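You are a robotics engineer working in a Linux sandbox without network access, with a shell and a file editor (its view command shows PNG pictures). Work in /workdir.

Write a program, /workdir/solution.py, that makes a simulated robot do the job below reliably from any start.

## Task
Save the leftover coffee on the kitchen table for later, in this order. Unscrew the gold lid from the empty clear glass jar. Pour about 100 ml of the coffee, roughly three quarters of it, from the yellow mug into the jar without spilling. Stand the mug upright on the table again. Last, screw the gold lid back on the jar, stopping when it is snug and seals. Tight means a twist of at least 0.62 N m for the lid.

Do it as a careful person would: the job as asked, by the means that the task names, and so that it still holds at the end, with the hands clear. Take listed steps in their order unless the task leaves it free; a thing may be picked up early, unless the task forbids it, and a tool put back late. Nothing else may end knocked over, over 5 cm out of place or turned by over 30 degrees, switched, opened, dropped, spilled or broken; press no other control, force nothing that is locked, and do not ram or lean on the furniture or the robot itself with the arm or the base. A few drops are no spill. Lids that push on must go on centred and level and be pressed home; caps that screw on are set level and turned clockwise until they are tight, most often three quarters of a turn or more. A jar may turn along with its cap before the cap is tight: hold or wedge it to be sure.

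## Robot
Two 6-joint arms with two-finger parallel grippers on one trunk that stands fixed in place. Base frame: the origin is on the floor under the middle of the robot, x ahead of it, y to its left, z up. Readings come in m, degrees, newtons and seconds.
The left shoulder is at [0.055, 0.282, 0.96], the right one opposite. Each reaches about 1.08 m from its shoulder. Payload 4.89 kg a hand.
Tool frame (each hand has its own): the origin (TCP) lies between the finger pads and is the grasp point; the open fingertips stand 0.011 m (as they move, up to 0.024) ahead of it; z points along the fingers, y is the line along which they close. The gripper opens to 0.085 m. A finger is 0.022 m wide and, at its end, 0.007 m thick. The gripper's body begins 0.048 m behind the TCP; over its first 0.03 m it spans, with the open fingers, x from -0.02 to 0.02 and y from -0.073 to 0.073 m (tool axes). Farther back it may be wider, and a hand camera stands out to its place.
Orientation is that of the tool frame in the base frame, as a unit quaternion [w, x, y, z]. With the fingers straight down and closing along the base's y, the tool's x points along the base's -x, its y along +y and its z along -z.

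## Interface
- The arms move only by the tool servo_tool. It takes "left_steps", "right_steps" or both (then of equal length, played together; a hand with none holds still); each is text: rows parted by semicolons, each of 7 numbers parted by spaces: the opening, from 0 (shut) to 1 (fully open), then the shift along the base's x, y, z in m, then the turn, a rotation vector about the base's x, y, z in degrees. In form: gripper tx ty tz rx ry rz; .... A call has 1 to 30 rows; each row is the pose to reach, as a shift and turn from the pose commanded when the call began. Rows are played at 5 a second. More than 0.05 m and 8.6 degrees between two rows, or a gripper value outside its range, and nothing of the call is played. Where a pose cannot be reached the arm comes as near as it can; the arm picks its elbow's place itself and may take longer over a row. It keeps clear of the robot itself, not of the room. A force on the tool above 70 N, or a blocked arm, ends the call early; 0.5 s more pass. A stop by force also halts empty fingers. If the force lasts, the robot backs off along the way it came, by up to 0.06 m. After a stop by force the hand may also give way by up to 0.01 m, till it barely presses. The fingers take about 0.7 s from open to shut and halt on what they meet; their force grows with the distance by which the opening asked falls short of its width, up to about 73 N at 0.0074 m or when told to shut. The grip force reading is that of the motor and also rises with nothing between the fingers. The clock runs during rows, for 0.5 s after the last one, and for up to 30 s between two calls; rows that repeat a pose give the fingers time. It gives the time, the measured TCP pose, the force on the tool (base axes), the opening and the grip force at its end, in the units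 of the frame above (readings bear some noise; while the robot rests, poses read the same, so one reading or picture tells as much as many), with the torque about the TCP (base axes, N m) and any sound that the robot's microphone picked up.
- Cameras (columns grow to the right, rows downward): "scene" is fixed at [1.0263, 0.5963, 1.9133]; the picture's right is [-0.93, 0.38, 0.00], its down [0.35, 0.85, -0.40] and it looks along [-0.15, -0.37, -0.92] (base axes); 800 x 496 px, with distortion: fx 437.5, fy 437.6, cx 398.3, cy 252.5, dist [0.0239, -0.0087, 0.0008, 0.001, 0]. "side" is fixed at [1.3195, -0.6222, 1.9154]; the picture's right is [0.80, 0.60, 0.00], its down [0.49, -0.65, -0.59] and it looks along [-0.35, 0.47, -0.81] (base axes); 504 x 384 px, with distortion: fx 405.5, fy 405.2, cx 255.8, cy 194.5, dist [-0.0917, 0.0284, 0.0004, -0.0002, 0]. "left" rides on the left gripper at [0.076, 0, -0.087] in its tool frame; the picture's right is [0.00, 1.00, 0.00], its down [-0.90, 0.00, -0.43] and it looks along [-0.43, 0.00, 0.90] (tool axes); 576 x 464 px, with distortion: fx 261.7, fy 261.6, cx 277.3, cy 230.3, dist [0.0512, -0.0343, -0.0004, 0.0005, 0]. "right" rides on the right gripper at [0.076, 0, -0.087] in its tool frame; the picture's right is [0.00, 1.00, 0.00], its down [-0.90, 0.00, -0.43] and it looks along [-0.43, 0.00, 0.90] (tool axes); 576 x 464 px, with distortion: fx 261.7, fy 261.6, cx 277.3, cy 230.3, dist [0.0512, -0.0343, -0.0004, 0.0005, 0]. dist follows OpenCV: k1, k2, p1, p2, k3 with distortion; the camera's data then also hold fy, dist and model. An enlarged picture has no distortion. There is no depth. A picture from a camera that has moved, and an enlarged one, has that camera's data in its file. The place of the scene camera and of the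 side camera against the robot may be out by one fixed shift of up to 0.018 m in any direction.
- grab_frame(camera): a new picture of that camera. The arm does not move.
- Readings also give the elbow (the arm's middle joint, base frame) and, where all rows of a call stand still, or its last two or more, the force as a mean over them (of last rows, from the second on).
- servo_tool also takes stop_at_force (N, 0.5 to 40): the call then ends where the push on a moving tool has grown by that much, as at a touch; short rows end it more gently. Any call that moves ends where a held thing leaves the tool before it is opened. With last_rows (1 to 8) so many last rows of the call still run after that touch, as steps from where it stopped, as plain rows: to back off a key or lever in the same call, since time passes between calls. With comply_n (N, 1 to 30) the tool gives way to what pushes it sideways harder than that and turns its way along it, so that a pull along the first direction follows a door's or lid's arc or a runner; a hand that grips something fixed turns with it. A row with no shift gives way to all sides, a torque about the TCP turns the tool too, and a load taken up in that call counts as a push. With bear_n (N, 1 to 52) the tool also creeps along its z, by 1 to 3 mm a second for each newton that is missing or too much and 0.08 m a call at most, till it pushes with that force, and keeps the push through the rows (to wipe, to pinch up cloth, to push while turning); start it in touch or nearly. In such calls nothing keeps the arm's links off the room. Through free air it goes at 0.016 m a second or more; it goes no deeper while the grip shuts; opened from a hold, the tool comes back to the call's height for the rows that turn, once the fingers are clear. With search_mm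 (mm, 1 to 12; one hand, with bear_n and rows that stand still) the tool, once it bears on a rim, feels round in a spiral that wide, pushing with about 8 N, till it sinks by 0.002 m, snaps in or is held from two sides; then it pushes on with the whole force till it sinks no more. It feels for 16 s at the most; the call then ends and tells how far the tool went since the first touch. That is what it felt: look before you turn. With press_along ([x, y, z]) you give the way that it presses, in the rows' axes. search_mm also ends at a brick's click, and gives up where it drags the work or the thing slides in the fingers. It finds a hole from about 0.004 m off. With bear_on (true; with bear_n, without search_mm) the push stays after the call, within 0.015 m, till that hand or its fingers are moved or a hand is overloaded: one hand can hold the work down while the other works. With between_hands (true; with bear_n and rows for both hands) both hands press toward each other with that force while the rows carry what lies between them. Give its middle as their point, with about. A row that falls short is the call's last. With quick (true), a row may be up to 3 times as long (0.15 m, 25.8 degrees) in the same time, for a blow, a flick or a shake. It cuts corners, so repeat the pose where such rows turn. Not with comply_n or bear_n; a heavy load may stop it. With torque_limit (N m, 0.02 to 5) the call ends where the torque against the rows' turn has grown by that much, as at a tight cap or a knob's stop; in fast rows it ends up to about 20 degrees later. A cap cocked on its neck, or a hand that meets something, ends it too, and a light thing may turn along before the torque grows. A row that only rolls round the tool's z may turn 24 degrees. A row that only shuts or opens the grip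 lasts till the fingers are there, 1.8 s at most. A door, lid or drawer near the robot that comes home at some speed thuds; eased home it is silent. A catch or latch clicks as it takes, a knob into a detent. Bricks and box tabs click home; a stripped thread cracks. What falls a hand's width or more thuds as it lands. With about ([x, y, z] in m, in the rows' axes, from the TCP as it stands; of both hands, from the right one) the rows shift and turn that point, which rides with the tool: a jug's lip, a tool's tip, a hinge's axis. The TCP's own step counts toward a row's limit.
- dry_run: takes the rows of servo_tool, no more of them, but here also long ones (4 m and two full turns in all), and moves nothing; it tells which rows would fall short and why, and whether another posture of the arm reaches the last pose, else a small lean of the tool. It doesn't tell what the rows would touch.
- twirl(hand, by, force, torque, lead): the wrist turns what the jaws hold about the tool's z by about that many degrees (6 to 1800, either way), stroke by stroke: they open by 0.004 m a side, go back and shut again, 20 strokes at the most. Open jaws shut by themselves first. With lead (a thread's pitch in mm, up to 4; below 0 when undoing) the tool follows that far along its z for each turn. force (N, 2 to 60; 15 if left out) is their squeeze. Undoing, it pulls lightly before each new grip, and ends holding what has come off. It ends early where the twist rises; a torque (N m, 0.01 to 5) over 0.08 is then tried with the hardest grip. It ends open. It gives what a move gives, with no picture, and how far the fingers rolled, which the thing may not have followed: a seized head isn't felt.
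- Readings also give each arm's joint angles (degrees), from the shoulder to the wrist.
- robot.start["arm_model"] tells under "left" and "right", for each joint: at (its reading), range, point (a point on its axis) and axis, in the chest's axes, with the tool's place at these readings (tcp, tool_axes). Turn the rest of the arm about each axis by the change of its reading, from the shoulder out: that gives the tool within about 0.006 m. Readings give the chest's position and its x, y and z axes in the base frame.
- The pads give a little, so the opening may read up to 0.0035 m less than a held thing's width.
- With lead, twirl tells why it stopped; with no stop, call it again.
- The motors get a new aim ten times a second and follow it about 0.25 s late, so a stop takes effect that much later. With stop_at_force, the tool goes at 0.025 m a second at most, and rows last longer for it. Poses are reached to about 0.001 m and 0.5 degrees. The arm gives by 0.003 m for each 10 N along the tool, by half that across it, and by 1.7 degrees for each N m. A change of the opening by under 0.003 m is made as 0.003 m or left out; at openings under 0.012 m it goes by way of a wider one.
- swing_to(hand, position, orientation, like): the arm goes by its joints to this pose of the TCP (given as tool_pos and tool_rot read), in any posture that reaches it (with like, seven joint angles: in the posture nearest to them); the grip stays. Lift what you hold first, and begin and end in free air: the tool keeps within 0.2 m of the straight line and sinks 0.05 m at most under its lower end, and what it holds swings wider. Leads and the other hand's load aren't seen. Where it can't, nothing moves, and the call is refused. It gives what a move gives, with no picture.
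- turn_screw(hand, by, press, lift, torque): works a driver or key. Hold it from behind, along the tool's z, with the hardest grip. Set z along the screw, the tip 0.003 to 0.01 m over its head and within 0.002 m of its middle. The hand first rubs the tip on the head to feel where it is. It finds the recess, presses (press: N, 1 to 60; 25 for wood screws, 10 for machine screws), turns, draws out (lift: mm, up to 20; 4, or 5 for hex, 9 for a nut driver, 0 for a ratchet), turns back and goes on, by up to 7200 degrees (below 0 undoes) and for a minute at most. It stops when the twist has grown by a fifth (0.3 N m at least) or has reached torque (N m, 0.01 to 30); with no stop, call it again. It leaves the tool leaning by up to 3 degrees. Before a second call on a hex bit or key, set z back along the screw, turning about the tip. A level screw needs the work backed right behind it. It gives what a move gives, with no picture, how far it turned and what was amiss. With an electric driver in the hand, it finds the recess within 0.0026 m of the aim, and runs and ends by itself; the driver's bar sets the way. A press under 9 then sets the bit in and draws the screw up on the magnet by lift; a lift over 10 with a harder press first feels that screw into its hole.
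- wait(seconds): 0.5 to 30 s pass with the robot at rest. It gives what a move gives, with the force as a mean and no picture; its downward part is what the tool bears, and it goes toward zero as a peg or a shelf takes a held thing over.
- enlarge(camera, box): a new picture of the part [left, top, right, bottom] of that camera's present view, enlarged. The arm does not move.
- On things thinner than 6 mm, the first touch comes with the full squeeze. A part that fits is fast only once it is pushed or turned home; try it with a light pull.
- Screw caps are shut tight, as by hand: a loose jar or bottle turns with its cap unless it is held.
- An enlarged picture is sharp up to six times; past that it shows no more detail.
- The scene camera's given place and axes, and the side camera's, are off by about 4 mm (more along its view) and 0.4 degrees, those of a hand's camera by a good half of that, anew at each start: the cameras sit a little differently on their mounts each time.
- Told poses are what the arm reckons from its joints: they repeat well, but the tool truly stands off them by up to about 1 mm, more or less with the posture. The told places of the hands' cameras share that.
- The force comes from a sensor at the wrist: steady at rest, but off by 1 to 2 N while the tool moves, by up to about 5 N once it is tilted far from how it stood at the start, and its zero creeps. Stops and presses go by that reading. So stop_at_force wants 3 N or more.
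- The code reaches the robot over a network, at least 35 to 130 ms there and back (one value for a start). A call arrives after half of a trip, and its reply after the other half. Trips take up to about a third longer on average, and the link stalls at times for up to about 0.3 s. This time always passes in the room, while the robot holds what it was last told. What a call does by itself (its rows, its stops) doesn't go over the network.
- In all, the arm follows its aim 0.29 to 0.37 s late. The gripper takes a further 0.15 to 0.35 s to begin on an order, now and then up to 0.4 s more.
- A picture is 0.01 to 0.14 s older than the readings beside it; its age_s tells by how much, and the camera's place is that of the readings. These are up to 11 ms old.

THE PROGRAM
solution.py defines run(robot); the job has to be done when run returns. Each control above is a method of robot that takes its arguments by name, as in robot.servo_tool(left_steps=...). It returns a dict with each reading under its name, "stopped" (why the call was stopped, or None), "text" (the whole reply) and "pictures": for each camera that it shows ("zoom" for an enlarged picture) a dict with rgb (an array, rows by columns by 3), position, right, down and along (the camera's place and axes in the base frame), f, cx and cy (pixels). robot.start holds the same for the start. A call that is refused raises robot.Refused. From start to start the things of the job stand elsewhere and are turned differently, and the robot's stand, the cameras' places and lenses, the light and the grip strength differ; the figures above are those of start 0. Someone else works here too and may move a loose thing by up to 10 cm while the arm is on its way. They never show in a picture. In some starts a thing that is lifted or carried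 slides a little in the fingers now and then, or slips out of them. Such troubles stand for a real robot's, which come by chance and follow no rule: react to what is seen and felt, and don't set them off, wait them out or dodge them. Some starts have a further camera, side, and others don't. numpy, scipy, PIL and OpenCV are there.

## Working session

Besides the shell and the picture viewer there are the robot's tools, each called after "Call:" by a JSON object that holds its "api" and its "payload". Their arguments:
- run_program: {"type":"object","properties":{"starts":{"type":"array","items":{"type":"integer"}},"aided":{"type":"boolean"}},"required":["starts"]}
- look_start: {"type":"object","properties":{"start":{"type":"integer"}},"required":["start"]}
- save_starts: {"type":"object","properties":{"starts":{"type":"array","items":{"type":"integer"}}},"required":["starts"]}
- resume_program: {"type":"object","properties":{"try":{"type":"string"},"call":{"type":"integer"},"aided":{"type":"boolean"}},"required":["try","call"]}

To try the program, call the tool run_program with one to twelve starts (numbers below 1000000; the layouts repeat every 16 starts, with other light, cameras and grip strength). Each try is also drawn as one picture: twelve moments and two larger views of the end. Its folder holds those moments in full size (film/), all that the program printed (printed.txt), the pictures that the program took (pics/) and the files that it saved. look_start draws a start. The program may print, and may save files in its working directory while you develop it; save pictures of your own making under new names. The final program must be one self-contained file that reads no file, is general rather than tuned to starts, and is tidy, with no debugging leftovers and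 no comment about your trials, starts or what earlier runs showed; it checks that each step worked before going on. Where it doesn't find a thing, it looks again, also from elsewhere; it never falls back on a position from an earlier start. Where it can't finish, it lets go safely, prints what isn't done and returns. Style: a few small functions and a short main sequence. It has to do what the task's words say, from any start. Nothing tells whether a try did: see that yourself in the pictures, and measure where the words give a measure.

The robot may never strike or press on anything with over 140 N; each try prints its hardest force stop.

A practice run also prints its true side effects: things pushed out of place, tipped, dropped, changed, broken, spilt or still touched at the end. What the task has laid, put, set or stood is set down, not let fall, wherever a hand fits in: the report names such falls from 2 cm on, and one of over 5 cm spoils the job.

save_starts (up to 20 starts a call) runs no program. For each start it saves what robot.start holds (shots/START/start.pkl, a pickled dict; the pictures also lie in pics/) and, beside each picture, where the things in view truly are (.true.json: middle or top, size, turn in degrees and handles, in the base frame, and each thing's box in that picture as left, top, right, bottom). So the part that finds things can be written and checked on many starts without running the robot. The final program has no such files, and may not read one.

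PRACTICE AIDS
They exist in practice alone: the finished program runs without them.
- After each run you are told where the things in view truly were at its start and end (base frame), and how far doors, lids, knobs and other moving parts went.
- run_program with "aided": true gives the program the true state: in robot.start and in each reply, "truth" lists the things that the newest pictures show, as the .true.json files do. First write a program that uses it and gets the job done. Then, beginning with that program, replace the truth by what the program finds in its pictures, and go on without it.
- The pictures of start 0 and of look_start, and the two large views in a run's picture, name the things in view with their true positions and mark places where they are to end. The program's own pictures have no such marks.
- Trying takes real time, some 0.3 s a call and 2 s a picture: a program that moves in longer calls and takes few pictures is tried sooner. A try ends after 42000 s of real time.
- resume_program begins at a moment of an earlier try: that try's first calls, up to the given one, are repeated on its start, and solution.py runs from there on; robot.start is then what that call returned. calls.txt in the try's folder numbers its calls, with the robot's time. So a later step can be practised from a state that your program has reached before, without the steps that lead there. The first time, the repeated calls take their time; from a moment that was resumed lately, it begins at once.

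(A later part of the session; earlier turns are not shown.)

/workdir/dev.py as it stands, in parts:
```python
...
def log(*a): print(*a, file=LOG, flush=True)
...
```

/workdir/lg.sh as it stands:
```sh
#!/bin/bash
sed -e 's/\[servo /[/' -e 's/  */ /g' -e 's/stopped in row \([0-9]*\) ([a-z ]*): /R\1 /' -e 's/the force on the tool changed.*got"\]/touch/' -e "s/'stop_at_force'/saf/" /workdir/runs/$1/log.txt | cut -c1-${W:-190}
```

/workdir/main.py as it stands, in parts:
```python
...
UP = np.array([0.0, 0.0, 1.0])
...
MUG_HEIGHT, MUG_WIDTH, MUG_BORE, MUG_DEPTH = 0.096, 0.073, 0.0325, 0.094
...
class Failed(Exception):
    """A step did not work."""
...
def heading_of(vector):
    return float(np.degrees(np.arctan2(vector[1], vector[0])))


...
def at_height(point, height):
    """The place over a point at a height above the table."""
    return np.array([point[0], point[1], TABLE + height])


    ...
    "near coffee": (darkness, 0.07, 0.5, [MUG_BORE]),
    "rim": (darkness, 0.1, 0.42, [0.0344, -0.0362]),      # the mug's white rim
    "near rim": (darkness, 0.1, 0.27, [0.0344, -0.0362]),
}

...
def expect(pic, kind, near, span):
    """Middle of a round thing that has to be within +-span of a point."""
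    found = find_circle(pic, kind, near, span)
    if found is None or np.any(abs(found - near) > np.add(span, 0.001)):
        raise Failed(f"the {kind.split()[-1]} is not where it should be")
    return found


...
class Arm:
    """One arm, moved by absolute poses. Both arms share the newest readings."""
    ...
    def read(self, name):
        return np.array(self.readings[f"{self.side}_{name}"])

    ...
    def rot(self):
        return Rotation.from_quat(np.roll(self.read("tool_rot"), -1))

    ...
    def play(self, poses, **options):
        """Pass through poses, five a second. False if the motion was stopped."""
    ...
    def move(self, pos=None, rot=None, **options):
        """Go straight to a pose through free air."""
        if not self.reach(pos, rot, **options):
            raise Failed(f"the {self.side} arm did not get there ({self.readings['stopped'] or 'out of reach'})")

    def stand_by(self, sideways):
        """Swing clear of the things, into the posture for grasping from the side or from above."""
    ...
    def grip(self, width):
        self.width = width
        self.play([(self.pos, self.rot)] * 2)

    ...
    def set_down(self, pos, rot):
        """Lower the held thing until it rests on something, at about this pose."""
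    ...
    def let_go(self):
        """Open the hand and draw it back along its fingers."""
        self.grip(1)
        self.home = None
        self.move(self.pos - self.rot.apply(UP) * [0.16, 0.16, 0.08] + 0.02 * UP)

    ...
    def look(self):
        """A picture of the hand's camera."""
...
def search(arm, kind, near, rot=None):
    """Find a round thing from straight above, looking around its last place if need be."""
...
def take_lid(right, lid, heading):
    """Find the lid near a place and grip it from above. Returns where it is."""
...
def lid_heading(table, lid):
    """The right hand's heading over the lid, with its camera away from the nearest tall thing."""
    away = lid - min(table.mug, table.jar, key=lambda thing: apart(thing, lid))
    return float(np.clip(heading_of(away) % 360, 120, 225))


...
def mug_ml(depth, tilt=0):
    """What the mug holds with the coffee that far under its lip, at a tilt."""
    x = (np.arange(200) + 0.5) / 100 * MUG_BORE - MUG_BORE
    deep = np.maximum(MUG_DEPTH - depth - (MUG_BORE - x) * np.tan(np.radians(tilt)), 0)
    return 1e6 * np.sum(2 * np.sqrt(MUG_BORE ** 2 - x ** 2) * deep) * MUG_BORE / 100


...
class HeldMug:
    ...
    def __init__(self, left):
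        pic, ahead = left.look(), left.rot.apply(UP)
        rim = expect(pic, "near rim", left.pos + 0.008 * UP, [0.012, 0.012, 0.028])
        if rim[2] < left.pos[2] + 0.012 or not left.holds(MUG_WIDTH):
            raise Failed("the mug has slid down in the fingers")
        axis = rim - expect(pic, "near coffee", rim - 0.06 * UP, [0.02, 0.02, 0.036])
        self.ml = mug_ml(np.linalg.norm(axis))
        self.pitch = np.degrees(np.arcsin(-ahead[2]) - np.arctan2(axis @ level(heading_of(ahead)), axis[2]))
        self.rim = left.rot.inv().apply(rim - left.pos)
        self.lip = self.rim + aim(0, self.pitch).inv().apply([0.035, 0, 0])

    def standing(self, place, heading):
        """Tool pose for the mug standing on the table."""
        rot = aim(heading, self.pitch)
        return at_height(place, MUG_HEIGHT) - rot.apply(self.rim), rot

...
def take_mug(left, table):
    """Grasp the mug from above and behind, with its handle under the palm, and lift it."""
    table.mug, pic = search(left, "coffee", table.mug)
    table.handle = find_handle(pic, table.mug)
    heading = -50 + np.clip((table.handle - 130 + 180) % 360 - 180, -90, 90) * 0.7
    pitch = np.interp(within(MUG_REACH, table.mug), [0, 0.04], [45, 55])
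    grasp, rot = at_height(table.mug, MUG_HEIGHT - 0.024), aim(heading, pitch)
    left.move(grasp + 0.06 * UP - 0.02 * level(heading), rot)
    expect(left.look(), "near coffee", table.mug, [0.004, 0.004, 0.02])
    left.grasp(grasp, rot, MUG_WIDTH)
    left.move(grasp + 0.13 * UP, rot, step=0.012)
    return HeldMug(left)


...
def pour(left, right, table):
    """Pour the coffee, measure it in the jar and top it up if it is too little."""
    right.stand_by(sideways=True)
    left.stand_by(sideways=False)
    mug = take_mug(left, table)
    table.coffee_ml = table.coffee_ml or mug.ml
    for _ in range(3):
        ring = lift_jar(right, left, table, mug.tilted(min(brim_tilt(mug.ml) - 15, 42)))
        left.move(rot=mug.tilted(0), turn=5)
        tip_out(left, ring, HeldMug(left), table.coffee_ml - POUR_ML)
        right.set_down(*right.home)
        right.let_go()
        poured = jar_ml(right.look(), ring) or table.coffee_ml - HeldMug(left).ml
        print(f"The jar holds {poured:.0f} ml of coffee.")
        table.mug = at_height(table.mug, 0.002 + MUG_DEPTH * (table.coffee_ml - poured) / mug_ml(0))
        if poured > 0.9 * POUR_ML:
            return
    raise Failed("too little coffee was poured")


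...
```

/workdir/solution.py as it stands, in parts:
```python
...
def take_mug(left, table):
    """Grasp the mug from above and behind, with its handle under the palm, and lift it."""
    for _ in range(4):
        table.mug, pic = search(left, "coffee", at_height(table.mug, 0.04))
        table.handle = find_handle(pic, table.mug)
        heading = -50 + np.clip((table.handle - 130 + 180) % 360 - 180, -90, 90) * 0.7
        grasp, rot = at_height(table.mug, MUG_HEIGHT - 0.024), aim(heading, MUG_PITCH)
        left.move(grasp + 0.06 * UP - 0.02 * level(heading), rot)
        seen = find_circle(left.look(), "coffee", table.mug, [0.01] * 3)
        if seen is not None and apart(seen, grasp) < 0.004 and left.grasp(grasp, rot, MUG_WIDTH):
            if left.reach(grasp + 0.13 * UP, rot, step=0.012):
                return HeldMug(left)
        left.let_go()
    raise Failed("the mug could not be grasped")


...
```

```bash
cd /workdir && python - <<'E'
s=open('main.py').read()
def rep(a,b):
    global s
    assert s.count(a)==1,(s.count(a),a)
    s=s.replace(a,b)
rep('''    "rim": (darkness, 0.1, 0.42, [0.0344, -0.0362]),      # the mug's white rim
    "near rim": (darkness, 0.1, 0.27, [0.0344, -0.0362]),
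''','''    "rim": (darkness, 0.1, 0.27, [0.0344, -0.0362]),      # the mug's white rim
''')
rep('expect(pic, "near rim", left.pos','expect(pic, "rim", left.pos')
rep('expect(left.look(), "near coffee", table.mug, [0.004, 0.004, 0.02])','expect(left.look(), "rim", at_height(table.mug, MUG_HEIGHT), [0.005, 0.005, 0.015])')
rep('''        table.mug = at_height(table.mug, 0.002 + MUG_DEPTH * (table.coffee_ml - poured) / mug_ml(0))
''','')
rep('table.mug, pic = search(left, "coffee", table.mug)','table.mug, pic = search(left, "coffee", at_height(table.mug, 0.04))')
open('main.py','w').write(s)
E
cat > faults.py <<'E'

# ======== development fault injection, by layout ========
LAYOUT = {(0.779,0.11):0,(0.795,0.062):2,(0.69,0.09):3,(0.686,0.097):4,(0.747,0.106):5,(0.818,0.106):6,(0.69,0.097):7,(0.742,0.054):8,
          (0.695,0.093):9,(0.715,0.11):11,(0.686,0.096):12,(0.688,0.1):13,(0.75,0.096):14,(0.813,0.108):15}
def once(name, fault):
    """Replace the first call of a function."""
    f = globals()[name]
    def g(*a, **k):
        globals()[name] = f; log("== FAULT", name); return fault(f, *a, **k)
    globals()[name] = g
def drop(arm, rise):
    arm.move(arm.pos + rise * UP, step=0.01); arm.width = 1.0; arm.play([(arm.pos, arm.rot)] * 3); arm.grip(0)
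    raise Failed("injected: the held thing left the tool")
def lid_drop_jar(rise): once("lay_lid", lambda f, right, table: drop(right, rise))
def lid_drop_table():
    def fault(f, right, table, heading):
        take_lid(right, table.lid, lambda lid: lid_heading(table, lid)); drop(right, 0.03)
    once("seat_lid", fault)
def short_pour(ml): once("tip_out", lambda f, left, jar, mug, keep: f(left, jar, mug, keep + ml))
def seat_off(dx, dy):
    def fault(f, right, table, heading):
        sd = right.set_down; right.set_down = lambda p, r: sd(p + [dx, dy, 0], r)
        try: f(right, table, heading)
        finally: del right.set_down
    once("seat_lid", fault)
def move_mug(dx, dy, turn=0):
    def fault(f, left, table):
        old = table.mug.copy(); mug = f(left, table); new = table.mug + [dx, dy, 0]
        h = heading_of(left.rot.apply(UP)) + turn
        left.set_down(*mug.standing(new, h)); left.let_go(); left.stand_by(False); table.mug = old
        return f(left, table)
    once("take_mug", fault)
def move_jar(dx, dy):
    def fault(f, right, table, heading):
        left = ARMS[0]; p, r = left.home; left.move(p + 0.02 * UP); left.set_down(p + [dx, dy, 0], r); left.let_go()
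        raise Failed("injected: jar moved")
    once("unscrew", fault)
def move_lid(dx, dy):
    def fault(f, right, table, heading):
        take_lid(right, table.lid, lambda lid: lid_heading(table, lid)); p, r = right.home
        right.move(p + 0.03 * UP); right.set_down(p + [dx, dy, 0], r); right.let_go()
        return f(right, table, heading)
    once("seat_lid", fault)
ARMS = []
_ai = Arm.__init__
def _ai2(s, *a): _ai(s, *a); ARMS.append(s)
Arm.__init__ = _ai2
_run = run
def run(robot):
    jar = [t for t in robot.start["truth"] if t["name"] == "empty jar"][0]["centre"]
    k = LAYOUT.get((round(jar[0], 3), round(jar[1], 3)), 10 if jar[0] > 0.85 else 1)
    log("layout", k, FAULTS.get(k)); exec(FAULTS.get(k, ""))
    _run(robot)
E
cat main.py dev.py faults.py > solution.py; cat >> solution.py <<'E'
FAULTS = {0: "lid_drop_jar(0.015)", 3: "lid_drop_table()", 4: "short_pour(14)", 5: "seat_off(0.004, 0)", 7: "seat_off(0, 0.007)", 8: "move_jar(0.04, 0.09)", 14: "move_lid(0.0, -0.0001); short_pour(30)"}
E
```

```text
(no output)
```

Call:
{"api": "run_program", "payload": {"starts": [4242,600006,98765,48,51,52,53,55,56,62], "aided": true}}

```text
start 4242: the program ran to its end; ended at 305 s after 158 calls; force stops 0; side effects: none; picture: runs/025_start4242/film.png
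truly, at the start (base frame, m): empty jar middle [0.795, 0.062, 0.8], turned 179.0 degrees; mug middle [0.87, -0.058, 0.8], turned 130.0 degrees; kitchen table top [0.995, -0.125, 0.75], turned 180.0 degrees; folded glasses middle [0.725, 0.21, 0.771], turned -118.0 degrees; lid middle [0.795, 0.062, 0.845], turned 179.0 degrees
truly, at the end (base frame, m): empty jar middle [0.795, 0.063, 0.8], turned 179.0 degrees; mug middle [0.867, -0.062, 0.8], turned 144.0 degrees; kitchen table top [0.995, -0.125, 0.75], turned 180.0 degrees; folded glasses middle [0.725, 0.21, 0.771], turned -118.0 degrees; sweetener box middle [0.765, -0.27, 0.778], turned 165.0 degrees; lid middle [0.795, 0.063, 0.845], turned -169.0 degrees; biscuit middle [0.858, -0.29, 0.778], turned 156.0 degrees; biscuit middle [0.874, -0.296, 0.778], turned 157.0 degrees; jug lid middle [0.904, -0.496, 0.929], turned to -0.0 degrees (shut 0.0, open 75.0); biscuit middle [0.89, -0.303, 0.778], turned 157.0 degrees; biscuit middle [0.906, -0.309, 0.778], turned 157.0 degrees
truly, parts that move: jug lid turns from 0 (shut) to 75 (open) degrees: -0 at the start, -0 to -0 on the way, -0 at the end
The jar holds 89 ml of coffee.
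The jar holds 105 ml of coffee.
The lid is tight at 0.81 N m.

start 600006: the program ran to its end; ended at 309 s after 163 calls; force stops 0; side effects: none; picture: runs/025_start600006/film.png
truly, at the start (base frame, m): empty jar middle [0.818, 0.106, 0.8], turned -179.0 degrees; mug middle [0.92, -0.008, 0.8], turned 130.0 degrees; kitchen table top [1.045, -0.075, 0.75], turned 180.0 degrees; sweetener box middle [0.815, -0.22, 0.778], turned 165.0 degrees; lid middle [0.817, 0.107, 0.845], turned -179.0 degrees
truly, at the end (base frame, m): empty jar middle [0.777, 0.091, 0.8], turned -179.0 degrees; mug middle [0.917, -0.007, 0.8], turned 135.0 degrees; kitchen table top [1.045, -0.075, 0.75], turned 180.0 degrees; lid middle [0.776, 0.091, 0.845], turned -77.0 degrees; folded glasses middle [0.775, 0.26, 0.771], turned -118.0 degrees; sweetener box middle [0.815, -0.22, 0.778], turned 165.0 degrees; jug lid middle [0.954, -0.446, 0.929], turned to -0.0 degrees (shut 0.0, open 75.0); biscuit middle [0.908, -0.24, 0.778], turned 156.0 degrees
truly, parts that move: jug lid turns from 0 (shut) to 75 (open) degrees: -0 at the start, -0 to -0 on the way, -0 at the end
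Mishap: the mug has slid down in the fingers.
The jar holds 107 ml of coffee.
The lid is tight at 0.87 N m.

start 98765: the program ran to its end; ended at 319 s after 170 calls; force stops 0; side effects: none; picture: runs/025_start98765/film.png
truly, at the start (base frame, m): empty jar middle [0.688, 0.1, 0.8], turned 76.0 degrees; mug middle [0.82, -0.008, 0.8], turned 130.0 degrees; kitchen table top [0.945, -0.075, 0.75], turned 180.0 degrees; lid middle [0.687, 0.101, 0.845], turned 76.0 degrees; sweetener box middle [0.715, -0.22, 0.778], turned 165.0 degrees; folded glasses middle [0.675, 0.26, 0.771], turned -118.0 degrees
truly, at the end (base frame, m): empty jar middle [0.689, 0.097, 0.8], turned 73.0 degrees; mug middle [0.82, -0.011, 0.8], turned 138.0 degrees; kitchen table top [0.945, -0.075, 0.75], turned 180.0 degrees; lid middle [0.687, 0.097, 0.845], turned 89.0 degrees; folded glasses middle [0.675, 0.26, 0.771], turned -118.0 degrees; sweetener box middle [0.715, -0.22, 0.778], turned 165.0 degrees; jug lid middle [0.854, -0.446, 0.929], turned to -0.0 degrees (shut 0.0, open 75.0); biscuit middle [0.807, -0.239, 0.778], turned 156.0 degrees; biscuit middle [0.824, -0.246, 0.778], turned 156.0 degrees; biscuit middle [0.84, -0.252, 0.778], turned 156.0 degrees; biscuit middle [0.856, -0.259, 0.778], turned 156.0 degrees; thermal jug middle [0.837, -0.44, 0.84], turned 162.0 degrees; biscuit middle [0.872, -0.265, 0.778], turned 156.0 degrees; biscuit middle [0.889, -0.272, 0.778], turned 156.0 degrees; biscuit middle [0.905, -0.279, 0.778], turned 156.0 degrees
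truly, parts that move: jug lid turns from 0 (shut) to 75 (open) degrees: -0 at the start, -0 to -0 on the way, -0 at the end
Mishap: the jar has slid down in the fingers.
The jar holds 105 ml of coffee.
The lid is tight at 0.87 N m.

start 48: the program ran to its end; ended at 490 s after 274 calls; force stops 0; side effects: none; picture: runs/025_start48/film.png
truly, at the start (base frame, m): empty jar middle [0.779, 0.11, 0.8], turned 85.0 degrees; mug middle [0.87, -0.008, 0.8], turned 130.0 degrees; kitchen table top [0.995, -0.075, 0.75], turned -180.0 degrees; lid middle [0.778, 0.11, 0.845], turned 85.0 degrees; folded glasses middle [0.725, 0.26, 0.771], turned -118.0 degrees
truly, at the end (base frame, m): empty jar middle [0.785, 0.073, 0.8], turned 152.0 degrees; mug middle [0.87, -0.008, 0.8], turned 130.0 degrees; kitchen table top [0.995, -0.075, 0.75], turned -180.0 degrees; lid middle [0.792, 0.073, 0.846], turned 133.0 degrees; folded glasses middle [0.725, 0.26, 0.771], turned -118.0 degrees; milk carton middle [1.02, 0.15, 0.809], turned -155.0 degrees; sweetener box middle [0.766, -0.217, 0.778], turned 163.0 degrees; teaspoon middle [1.085, 0.06, 0.756], turned -130.0 degrees; biscuit middle [0.857, -0.239, 0.778], turned 157.0 degrees; biscuit middle [0.874, -0.246, 0.778], turned 158.0 degrees; biscuit middle [0.89, -0.252, 0.778], turned 158.0 degrees; biscuit middle [0.906, -0.259, 0.778], turned 158.0 degrees; tablecloth middle [1.062, -0.109, 0.74], its own corners [[1.07, 0.41, 0.751], [0.638, -0.097, 0.668], [1.07, -0.63, 0.751], [1.347, -0.111, 0.504]], 89% lying open; biscuit middle [0.923, -0.265, 0.778], turned 158.0 degrees; biscuit middle [0.939, -0.272, 0.778], turned 158.0 degrees; biscuit middle [0.955, -0.279, 0.778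], turned 158.0 degrees
truly, parts that move: jug lid turns from 0 (shut) to 75 (open) degrees: -0 at the start, -0 to -0 on the way, -0 at the end
Mishap: injected: the held thing left the tool.
Mishap: the right arm refused (row 1 steps farther than a row can; nothing moved).
Mishap: the lid is no longer between the fingers.
Mishap: the right arm refused (row 1 steps farther than a row can; nothing moved).
Mishap: the lid is no longer between the fingers.
Mishap: the right arm refused (row 1 steps farther than a row can; nothing moved).
Mishap: the right arm refused (row 1 steps farther than a row can; nothing moved).
Mishap: the lid is no longer between the fingers.
Not done: open jar, pour, stand mug, close jar, stand clear

start 51: the program ran to its end; ended at 344 s after 184 calls; force stops 0; side effects: none; picture: runs/025_start51/film.png
truly, at the start (base frame, m): empty jar middle [0.69, 0.09, 0.8], turned -90.0 degrees; mug middle [0.82, -0.008, 0.8], turned 130.0 degrees; kitchen table top [0.945, -0.075, 0.75], turned 180.0 degrees; lid middle [0.688, 0.091, 0.845], turned -90.0 degrees; sweetener box middle [0.715, -0.22, 0.778], turned 165.0 degrees; folded glasses middle [0.675, 0.26, 0.771], turned -118.0 degrees; biscuit middle [0.807, -0.242, 0.778], turned 158.0 degrees; biscuit middle [0.823, -0.249, 0.778], turned 158.0 degrees; biscuit middle [0.839, -0.256, 0.778], turned 158.0 degrees
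truly, at the end (base frame, m): empty jar middle [0.686, 0.09, 0.8], turned -94.0 degrees; mug middle [0.85, -0.046, 0.8], turned 141.0 degrees; kitchen table top [0.945, -0.075, 0.75], turned 180.0 degrees; lid middle [0.685, 0.091, 0.845], turned -98.0 degrees; folded glasses middle [0.675, 0.26, 0.771], turned -118.0 degrees; sweetener box middle [0.715, -0.22, 0.778], turned 165.0 degrees; jug lid middle [0.854, -0.446, 0.929], turned to -0.0 degrees (shut 0.0, open 75.0); biscuit middle [0.808, -0.24, 0.778], turned 156.0 degrees; biscuit middle [0.824, -0.246, 0.778], turned 157.0 degrees; biscuit middle [0.84, -0.253, 0.778], turned 157.0 degrees; biscuit middle [0.856, -0.259, 0.778], turned 157.0 degrees; thermal jug middle [0.837, -0.44, 0.84], turned 162.0 degrees; biscuit middle [0.873, -0.266, 0.778], turned 157.0 degrees; biscuit middle [0.889, -0.272, 0.778], turned 156.0 degrees; biscuit middle [0.905, -0.279, 0.778], turned 156.0 degrees
truly, parts that move: jug lid turns from 0 (shut) to 75 (open) degrees: -0 at the start, -0 to -0 on the way, -0 at the end
Mishap: the left arm did not get there (stopped in row 10 (left hand): the held thing left the tool; the commanded pose is now the measured one).
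The jar holds 101 ml of coffee.
Mishap: injected: the held thing left the tool.
The lid is tight at 0.85 N m.

start 52: the program ran to its end; ended at 313 s after 164 calls; force stops 0; side effects: none; picture: runs/025_start52/film.png
truly, at the start (base frame, m): empty jar middle [0.686, 0.097, 0.8], turned 172.0 degrees; mug middle [0.82, -0.008, 0.8], turned 130.0 degrees; kitchen table top [0.945, -0.075, 0.75], turned 180.0 degrees; lid middle [0.685, 0.098, 0.845], turned 172.0 degrees; sweetener box middle [0.715, -0.22, 0.778], turned 165.0 degrees; folded glasses middle [0.675, 0.26, 0.771], turned -118.0 degrees; biscuit middle [0.807, -0.242, 0.778], turned 158.0 degrees; biscuit middle [0.823, -0.249, 0.778], turned 158.0 degrees
truly, at the end (base frame, m): empty jar middle [0.684, 0.098, 0.8], turned 171.0 degrees; mug middle [0.821, -0.009, 0.8], turned 130.0 degrees; kitchen table top [0.945, -0.075, 0.75], turned 180.0 degrees; lid middle [0.683, 0.099, 0.845], turned -86.0 degrees; folded glasses middle [0.675, 0.26, 0.771], turned -118.0 degrees; sweetener box middle [0.715, -0.22, 0.778], turned 165.0 degrees; jug lid middle [0.854, -0.446, 0.929], turned to -0.0 degrees (shut 0.0, open 75.0); biscuit middle [0.808, -0.24, 0.778], turned 156.0 degrees; biscuit middle [0.824, -0.246, 0.778], turned 157.0 degrees; biscuit middle [0.84, -0.253, 0.778], turned 157.0 degrees; biscuit middle [0.856, -0.259, 0.778], turned 157.0 degrees; thermal jug middle [0.837, -0.44, 0.84], turned 162.0 degrees; biscuit middle [0.873, -0.266, 0.778], turned 157.0 degrees; biscuit middle [0.889, -0.272, 0.778], turned 156.0 degrees; biscuit middle [0.905, -0.279, 0.778], turned 156.0 degrees
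truly, parts that move: jug lid turns from 0 (shut) to 75 (open) degrees: -0 at the start, -0 to -0 on the way, -0 at the end
The jar holds 84 ml of coffee.
The jar holds 103 ml of coffee.
The lid is tight at 0.87 N m.

start 53: the program ran to its end; ended at 272 s after 143 calls; force stops 0; side effects: none; picture: runs/025_start53/film.png
truly, at the start (base frame, m): empty jar middle [0.747, 0.106, 0.8], turned -83.0 degrees; mug middle [0.87, -0.008, 0.8], turned 130.0 degrees; kitchen table top [0.995, -0.075, 0.75], turned -180.0 degrees; lid middle [0.746, 0.107, 0.845], turned -83.0 degrees; folded glasses middle [0.725, 0.26, 0.771], turned -118.0 degrees
truly, at the end (base frame, m): empty jar middle [0.748, 0.11, 0.8], turned -82.0 degrees; mug middle [0.87, -0.009, 0.8], turned 130.0 degrees; kitchen table top [0.995, -0.075, 0.75], turned -180.0 degrees; lid middle [0.747, 0.111, 0.845], turned -150.0 degrees; folded glasses middle [0.725, 0.26, 0.771], turned -118.0 degrees; sweetener box middle [0.765, -0.22, 0.778], turned 165.0 degrees; jug lid middle [0.904, -0.446, 0.929], turned to -0.0 degrees (shut 0.0, open 75.0); biscuit middle [0.858, -0.24, 0.778], turned 156.0 degrees; biscuit middle [0.874, -0.246, 0.778], turned 157.0 degrees; biscuit middle [0.89, -0.252, 0.778], turned 157.0 degrees; biscuit middle [0.907, -0.259, 0.778], turned 157.0 degrees
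truly, parts that move: jug lid turns from 0 (shut) to 75 (open) degrees: -0 at the start, -0 to -0 on the way, -0 at the end
The jar holds 102 ml of coffee.
The lid is tight at 0.84 N m.

start 55: the program ran to its end; ended at 367 s after 240 calls; force stops 0; side effects: empty jar/cap on the floor; picture: runs/025_start55/film.png
truly, at the start (base frame, m): empty jar middle [0.69, 0.097, 0.8], turned -3.0 degrees; mug middle [0.82, -0.008, 0.8], turned 130.0 degrees; kitchen table top [0.945, -0.075, 0.75], turned 180.0 degrees; lid middle [0.689, 0.097, 0.845], turned -3.0 degrees; folded glasses middle [0.675, 0.26, 0.771], turned -118.0 degrees; sweetener box middle [0.715, -0.22, 0.778], turned 165.0 degrees
truly, at the end (base frame, m): empty jar middle [0.69, 0.099, 0.8], turned -1.0 degrees; mug middle [0.821, -0.009, 0.8], turned 130.0 degrees; kitchen table top [0.945, -0.075, 0.75], turned 180.0 degrees; sweetener box middle [0.715, -0.22, 0.778], turned 165.0 degrees; folded glasses middle [0.675, 0.26, 0.771], turned -118.0 degrees; biscuit middle [0.808, -0.24, 0.778], turned 156.0 degrees; biscuit middle [0.824, -0.246, 0.778], turned 157.0 degrees; biscuit middle [0.84, -0.253, 0.778], turned 157.0 degrees; biscuit middle [0.856, -0.259, 0.778], turned 157.0 degrees; biscuit middle [0.873, -0.266, 0.778], turned 157.0 degrees; biscuit middle [0.889, -0.272, 0.778], turned 156.0 degrees
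truly, parts that move: jug lid turns from 0 (shut) to 75 (open) degrees: -0 at the start, -0 to -0 on the way, -0 at the end
The jar holds 101 ml of coffee.
Mishap: the right arm refused (row 1 steps farther than a row can; nothing moved).
Mishap: the lid is not to be seen.
Mishap: the lid is not to be seen.
Mishap: the lid is not to be seen.
Mishap: the lid is not to be seen.
Mishap: the lid is not to be seen.
Mishap: the lid is not to be seen.
Mishap: the lid is not to be seen.
Not done: close jar, stand clear

start 56: the program ran to its end; ended at 324 s after 172 calls; force stops 0; side effects: none; picture: runs/025_start56/film.png
truly, at the start (base frame, m): empty jar middle [0.742, 0.054, 0.8], turned -6.0 degrees; mug middle [0.87, -0.058, 0.8], turned 130.0 degrees; kitchen table top [0.995, -0.125, 0.75], turned -180.0 degrees; lid middle [0.741, 0.055, 0.845], turned -6.0 degrees; folded glasses middle [0.725, 0.21, 0.771], turned -118.0 degrees
truly, at the end (base frame, m): empty jar middle [0.754, 0.117, 0.799], turned -8.0 degrees; mug middle [0.87, -0.059, 0.8], turned 130.0 degrees; kitchen table top [0.995, -0.125, 0.75], turned -180.0 degrees; lid middle [0.754, 0.117, 0.844], turned 50.0 degrees; folded glasses middle [0.729, 0.209, 0.771], turned -115.0 degrees; sweetener box middle [0.766, -0.266, 0.778], turned 164.0 degrees; biscuit middle [0.856, -0.291, 0.778], turned 157.0 degrees; biscuit middle [0.872, -0.297, 0.778], turned 157.0 degrees; jug lid middle [0.904, -0.496, 0.929], turned to -0.0 degrees (shut 0.0, open 75.0); biscuit middle [0.889, -0.304, 0.778], turned 157.0 degrees; biscuit middle [0.905, -0.31, 0.778], turned 158.0 degrees
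truly, parts that move: jug lid turns from 0 (shut) to 75 (open) degrees: -0 at the start, -0 to -0 on the way, -0 at the end
Mishap: injected: jar moved.
The jar holds 101 ml of coffee.
The lid is tight at 0.81 N m.

start 62: the program ran to its end; ended at 351 s after 175 calls; force stops 0; side effects: none; picture: runs/025_start62/film.png
truly, at the start (base frame, m): empty jar middle [0.75, 0.096, 0.8], turned -92.0 degrees; mug middle [0.87, -0.008, 0.8], turned 130.0 degrees; kitchen table top [0.995, -0.075, 0.75], turned 180.0 degrees; lid middle [0.749, 0.097, 0.845], turned -92.0 degrees
truly, at the end (base frame, m): empty jar middle [0.748, 0.098, 0.8], turned -91.0 degrees; mug middle [0.868, -0.01, 0.8], turned 137.0 degrees; kitchen table top [0.995, -0.075, 0.75], turned 180.0 degrees; lid middle [0.747, 0.099, 0.845], turned 7.0 degrees; folded glasses middle [0.725, 0.26, 0.771], turned -118.0 degrees; sweetener box middle [0.765, -0.22, 0.778], turned 165.0 degrees; jug lid middle [0.904, -0.446, 0.929], turned to -0.0 degrees (shut 0.0, open 75.0); biscuit middle [0.858, -0.24, 0.778], turned 156.0 degrees; biscuit middle [0.874, -0.246, 0.778], turned 156.0 degrees; biscuit middle [0.89, -0.253, 0.778], turned 157.0 degrees; biscuit middle [0.906, -0.259, 0.778], turned 157.0 degrees
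truly, parts that move: jug lid turns from 0 (shut) to 75 (open) degrees: -0 at the start, -0 to -0 on the way, -0 at the end
The jar holds 67 ml of coffee.
The jar holds 94 ml of coffee.
The lid is tight at 0.83 N m.
```

```bash
cd /workdir; f() { W=300 ./lg.sh $1 | sed -n "$2" | grep -v -E "find_fingers|^ pic" | sed -e 's/ mug\[[^ ]* [^ ]*//' -e "s/{'bear_n.*0.3}/B/" | cut -c1-170; }; echo 55; f 025_start55 '/== FAULT/,$p' | head -34 | tail -27; echo 48;  f 025_start48 '/== FAULT/,$p' | head -52
```

```text
55
 find_circle near lid [ 0.6904 -0.0764 0.766 ] 0.89
[r t=212.5] p=[ 0.6899 -0.0754 0.7746] f=[ 0.8 -0.3 0. ] mz=0.02 o=0.0852 {saf: 8} jar[0.69,0.099,0.8] -1/1 lid[0.69,-0.076,0.759] -8/3
[r t=214.8] p=[ 0.6899 -0.0754 0.7748] f=[ 0.8 -0.6 0.7] mz=0.03 o=0.0624 jar[0.69,0.099,0.8] -1/1 lid[0.689,-0.075,0.759] -8/2
[r t=216.2] p=[ 0.69 -0.0757 0.8929] f=[ 0.1 -0.4 -0.9] mz=-0.03 o=0.0624 jar[0.69,0.099,0.8] -1/1 lid[0.689,-0.076,0.877] -8/2
[r t=218.9] p=[0.6893 0.1076 0.8925] f=[ 0.1 -1.4 -1.2] mz=-0.01 o=0.0624 jar[0.69,0.099,0.8] -1/1 lid[0.688,0.108,0.876] 1/2
[r t=221.3] p=[0.6896 0.1074 0.8738] f=[ 0.1 -0.2 1.3] mz=0.02 o=0.0624 {saf: 4} ["R9 touch jar[0.69,0.099,0.8] -1/1 lid[0.689,0.107,0.858] 1/2
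== tighten
[r t=225.0] p=[0.6897 0.1065 0.8729] f=[ 0.6 -1.9 4.7] mz=0.03 o=0.0624 B jar[0.69,0.099,0.8] -1/1 lid[0.689,0.107,0.857] -86/2
[r t=226.9] p=[0.6896 0.1065 0.873 ] f=[-0.1 -1.5 0.6] mz=0.0 o=0.0732 jar[0.69,0.099,0.8] -1/1 lid[0.684,0.12,0.847] -88/37
REFUSED servo_tool right the right arm refused (row 1 steps farther than a row can; nothing moved)
== recover right
[r t=228.4] p=[0.6896 0.1065 0.8731] f=[ 0.1 -1.3 0.5] mz=0.0 o=0.0852 jar[0.69,0.099,0.8] -1/1 lid[0.684,0.12,0.847] -88/37
[r t=229.8] p=[0.6897 0.1069 0.9705] f=[-0.8 -0.6 -1.2] mz=0.02 o=0.0852 jar[0.69,0.099,0.8] -1/1 lid[0.684,0.12,0.847] -88/37
== recover left
[l t=231.3] p=[0.686 0.0997 0.8096] f=[-2.1 0.4 2.4] mz=-0.04 o=0.0848 jar[0.69,0.099,0.8] -1/1 lid[0.681,0.123,0.844] -90/43
[l t=233.2] p=[0.5328 0.1397 0.8414] f=[-1.7 -0.1 2.4] mz=0.01 o=0.0848 ['heard: thud'] jar[0.69,0.099,0.8] -1/2
[r t=234.2] p=[0.6897 0.1069 1.0011] f=[ 0.3 -1.3 -0.7] mz=0.01 o=0.0852 jar[0.69,0.099,0.8] -1/2
[swing r t=236.6] p=[ 0.5803 -0.2597 1.0804] f=[-0.1 -0.5 -0.4] mz=0.05 o=0.0852 jar[0.69,0.099,0.8] -1/2
[l t=238.4] p=[0.533 0.1403 1.0008] f=[-1.9 1. 2.7] mz=-0.13 o=0.0848 jar[0.69,0.099,0.8] -1/2
[swing l t=239.7] p=[0.5799 0.2602 1.0804] f=[-2.2 0. 2.1] mz=-0.01 o=0.0848 jar[0.69,0.099,0.8] -1/2
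[r t=243.3] p=[0.6717 0.0735 0.9687] f=[ 0.1 -1.3 -0.4] mz=0.08 o=0.0852 jar[0.69,0.099,0.8] -1/2
 find_circle ring [0.689 0.0998 0.829 ] 0.91
[r t=246.2] p=[ 0.6723 -0.0995 0.9595] f=[-0.4 -1. 0.5] mz=0.05 o=0.0852 jar[0.69,0.099,0.8] -1/2
 find_circle lid None 0.02
 find_circle lid None 0.46
[r t=247.8] p=[ 0.6725 -0.1013 1.0349] f=[ 0. -1.4 0.3] mz=0.06 o=0.0852 jar[0.69,0.099,0.8] -1/2
 find_circle lid None 0.02
48
== FAULT lay_lid
[r t=79.2] p=[0.7653 0.0967 0.8919] f=[-0.2 -0.6 -0.5] mz=0.0 o=0.0624 jar[0.766,0.097,0.802] 94/1 lid[0.766,0.097,0.877] 86/1
[r t=80.9] p=[0.7654 0.0967 0.8918] f=[-0.2 -0.4 -0.7] mz=0.0 o=0.0852 jar[0.766,0.097,0.802] 94/1 lid[0.766,0.097,0.85] 85/1
[r t=82.8] p=[0.7655 0.0968 0.8918] f=[-0.4 -0.1 -0.7] mz=0.0 o=0.0 jar[0.766,0.097,0.802] 94/1 lid[0.766,0.097,0.85] 85/1
== recover right
[r t=84.9] p=[0.7656 0.0968 0.8918] f=[-0.3 -0.2 -0.6] mz=0.0 o=0.0852 jar[0.766,0.097,0.802] 94/1 lid[0.766,0.097,0.85] 85/1
[r t=86.4] p=[0.7647 0.0974 0.9923] f=[-0.3 -0.4 -0.4] mz=-0.01 o=0.0852 jar[0.765,0.097,0.802] 94/1 lid[0.766,0.097,0.85] 85/1
== recover left
[l t=87.9] p=[0.7622 0.0975 0.8117] f=[ 0.8 3.1 -2.2] mz=-0.53 o=0.0852 jar[0.765,0.097,0.8] 94/0 lid[0.764,0.097,0.848] 86/0
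[l t=89.8] p=[0.6061 0.1277 0.842 ] f=[ 0.6 3. -1.1] mz=-0.51 o=0.0852 jar[0.765,0.097,0.8] 94/0 lid[0.764,0.097,0.848] 86/0
[swing r t=93.1] p=[ 0.5799 -0.2606 1.0799] f=[ 0.5 -1.4 0. ] mz=0.08 o=0.0852 jar[0.765,0.097,0.8] 94/0 lid[0.764,0.097,0.848] 86/0
[l t=95.0] p=[0.6061 0.1272 1.0009] f=[ 0.3 2.5 -2.2] mz=-0.46 o=0.0852 jar[0.765,0.097,0.8] 94/0 lid[0.764,0.097,0.848] 86/0
[swing l t=96.4] p=[0.5801 0.2603 1.08 ] f=[-0.1 2.1 -2. ] mz=-0.37 o=0.0852 jar[0.765,0.097,0.8] 94/0 lid[0.764,0.097,0.848] 86/0
[r t=99.1] p=[0.7471 0.0716 0.9684] f=[ 0.2 -2.1 0.2] mz=0.1 o=0.0852 jar[0.765,0.097,0.8] 94/0 lid[0.764,0.097,0.848] 86/0
 find_circle ring None 0.25
== hold_jar
[r t=100.4] p=[0.747 0.0715 0.9714] f=[ 0.2 -1.7 0.4] mz=0.07 o=0.0852 jar[0.765,0.097,0.8] 94/0 lid[0.764,0.097,0.848] 86/0
 find_circle lid [0.7629 0.0978 0.853 ] 0.98
[l t=102.7] p=[0.5936 0.1353 0.9502] f=[ 0. 3.1 -2.1] mz=-0.53 o=0.0852 jar[0.765,0.097,0.8] 94/0 lid[0.764,0.097,0.848] 86/0
[l t=104.5] p=[0.6972 0.1126 0.8246] f=[ 0.1 3. -2.1] mz=-0.48 o=0.0852 jar[0.765,0.097,0.8] 94/0 lid[0.764,0.097,0.848] 86/0
 find_circle lid [0.7628 0.0979 0.853 ] 0.98
[l t=108.2] p=[0.7602 0.0981 0.8104] f=[-0.6 3.3 -1.6] mz=-0.53 o=0.0852 {saf: 8} jar[0.765,0.097,0.8] 94/0 lid[0.764,0.097,0.848] 86/0
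[l t=110.5] p=[0.7601 0.0982 0.8105] f=[-0.9 3.3 -1.4] mz=-0.51 o=0.0716 jar[0.765,0.097,0.8] 94/0 lid[0.764,0.097,0.848] 85/0
== unscrew
[r t=111.4] p=[0.7454 0.0726 0.9716] f=[ 0.2 -2.3 0.1] mz=0.11 o=0.0852 jar[0.765,0.097,0.8] 94/0 lid[0.764,0.097,0.848] 85/0
 find_circle lid [0.7628 0.0978 0.853 ] 0.97
[r t=114.0] p=[0.7628 0.0977 0.9132] f=[-0.5 -0.2 0.1] mz=0.01 o=0.0852 jar[0.765,0.097,0.8] 94/0 lid[0.764,0.097,0.848] 85/0
 find_circle near lid [0.7625 0.0979 0.853 ] 0.67
[r t=117.0] p=[0.7625 0.0977 0.8611] f=[ 0.2 -0.6 -0.3] mz=0.01 o=0.0852 {saf: 8} jar[0.765,0.097,0.8] 94/0 lid[0.764,0.097,0.848] 85/0
[r t=119.3] p=[0.7628 0.0981 0.8617] f=[0.7 0.1 2.7] mz=0.01 o=0.0627 jar[0.764,0.097,0.8] 94/0 lid[0.764,0.097,0.848] 85/0
[r t=122.2] p=[0.7724 0.1036 0.8706] f=[13.6 6.6 0.1] mz=-0.03 o=0.0248 ['R10 the held thing left the tool; the commanded pose is now the measured one'] jar[0.748,0.088,0
[r t=124.5] p=[0.7701 0.1028 0.8694] f=[-0.4 -0.2 0.1] mz=0.01 o=0.0736 jar[0.751,0.09,0.804] 92/13 lid[0.744,0.086,0.851] 74/13
REFUSED servo_tool right the right arm refused (row 1 steps farther than a row can; nothing moved)
== recover right
[r t=128.6] p=[0.7711 0.0841 0.8744] f=[ 19.1 -32.8 3.5] mz=1.43 o=0.0736 jar[0.743,0.1,0.806] 89/23 lid[0.729,0.1,0.851] 72/23
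[r t=131.5] p=[0.7771 0.0765 0.8745] f=[-0.2 -0.2 -0.2] mz=0.0 o=0.0852 ["right hand out of reach, approached as far as the arm can: row 1 (row 1: the arm can't take that
[r t=133.0] p=[0.7577 0.1046 0.9719] f=[ 0.1 -0.8 -0.3] mz=0.0 o=0.0852 jar[0.751,0.09,0.805] 90/23 lid[0.737,0.089,0.851] 72/23
== recover left
[l t=133.9] p=[0.7609 0.0981 0.8181] f=[-0.3 2.3 -4.7] mz=-0.41 o=0.0712 jar[0.762,0.098,0.809] 90/22 lid[0.749,0.098,0.855] 72/22
[l t=135.2] p=[0.7604 0.0976 0.8146] f=[ 0.6 3.1 -1.7] mz=-0.54 o=0.0712 {saf: 4} ["R4 touch jar[0.762,0.097,0.805] 90/22 lid[0.748,0.097,0.851] 72/22
[l t=136.7] p=[0.7604 0.0976 0.8146] f=[ 0.5 2.9 -1.6] mz=-0.5 o=0.0852 jar[0.777,0.092,0.8] 97/1 lid[0.782,0.088,0.848] 78/1
[l t=138.6] p=[0.6057 0.1318 0.8458] f=[ 0.8 3.3 -2.1] mz=-0.57 o=0.0852 jar[0.776,0.092,0.8] 97/1 lid[0.781,0.089,0.848] 78/1
[r t=139.6] p=[0.7576 0.1047 1.0005] f=[ 0. -0.7 -0.1] mz=0.01 o=0.0852 jar[0.776,0.092,0.8] 97/1 lid[0.781,0.089,0.848] 78/1
[swing r t=142.4] p=[ 0.5802 -0.26 1.0803] f=[ 0.2 -1.6 0.4] mz=0.08 o=0.0852 jar[0.776,0.092,0.8] 97/1 lid[0.781,0.089,0.848] 78/1
[l t=144.3] p=[0.6051 0.1325 1.0011] f=[ 0.4 2.2 -2.6] mz=-0.41 o=0.0852 jar[0.776,0.092,0.8] 97/1 lid[0.781,0.089,0.848] 78/1
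[swing l t=145.6] p=[0.58 0.2607 1.08 ] f=[ 0.7 2.4 -2. ] mz=-0.46 o=0.0852 jar[0.776,0.092,0.8] 97/1 lid[0.781,0.089,0.848] 78/1
[r t=148.3] p=[0.744 0.0719 0.967 ] f=[-0.3 -1.7 0. ] mz=0.06 o=0.0852 jar[0.776,0.092,0.8] 97/1 lid[0.781,0.089,0.848] 78/1
 find_circle ring None 0.22
== hold_jar
[r t=149.6] p=[0.7449 0.0715 0.9717] f=[ 0.1 -1.6 -0.1] mz=0.08 o=0.0852 jar[0.776,0.092,0.8] 97/1 lid[0.781,0.089,0.848] 78/1
 find_circle lid [0.7803 0.0889 0.853 ] 0.91
[l t=151.8] p=[0.6116 0.1278 0.9497] f=[ 0.3 2.9 -2. ] mz=-0.51 o=0.0852 jar[0.776,0.092,0.8] 97/1 lid[0.781,0.089,0.848] 78/1
```

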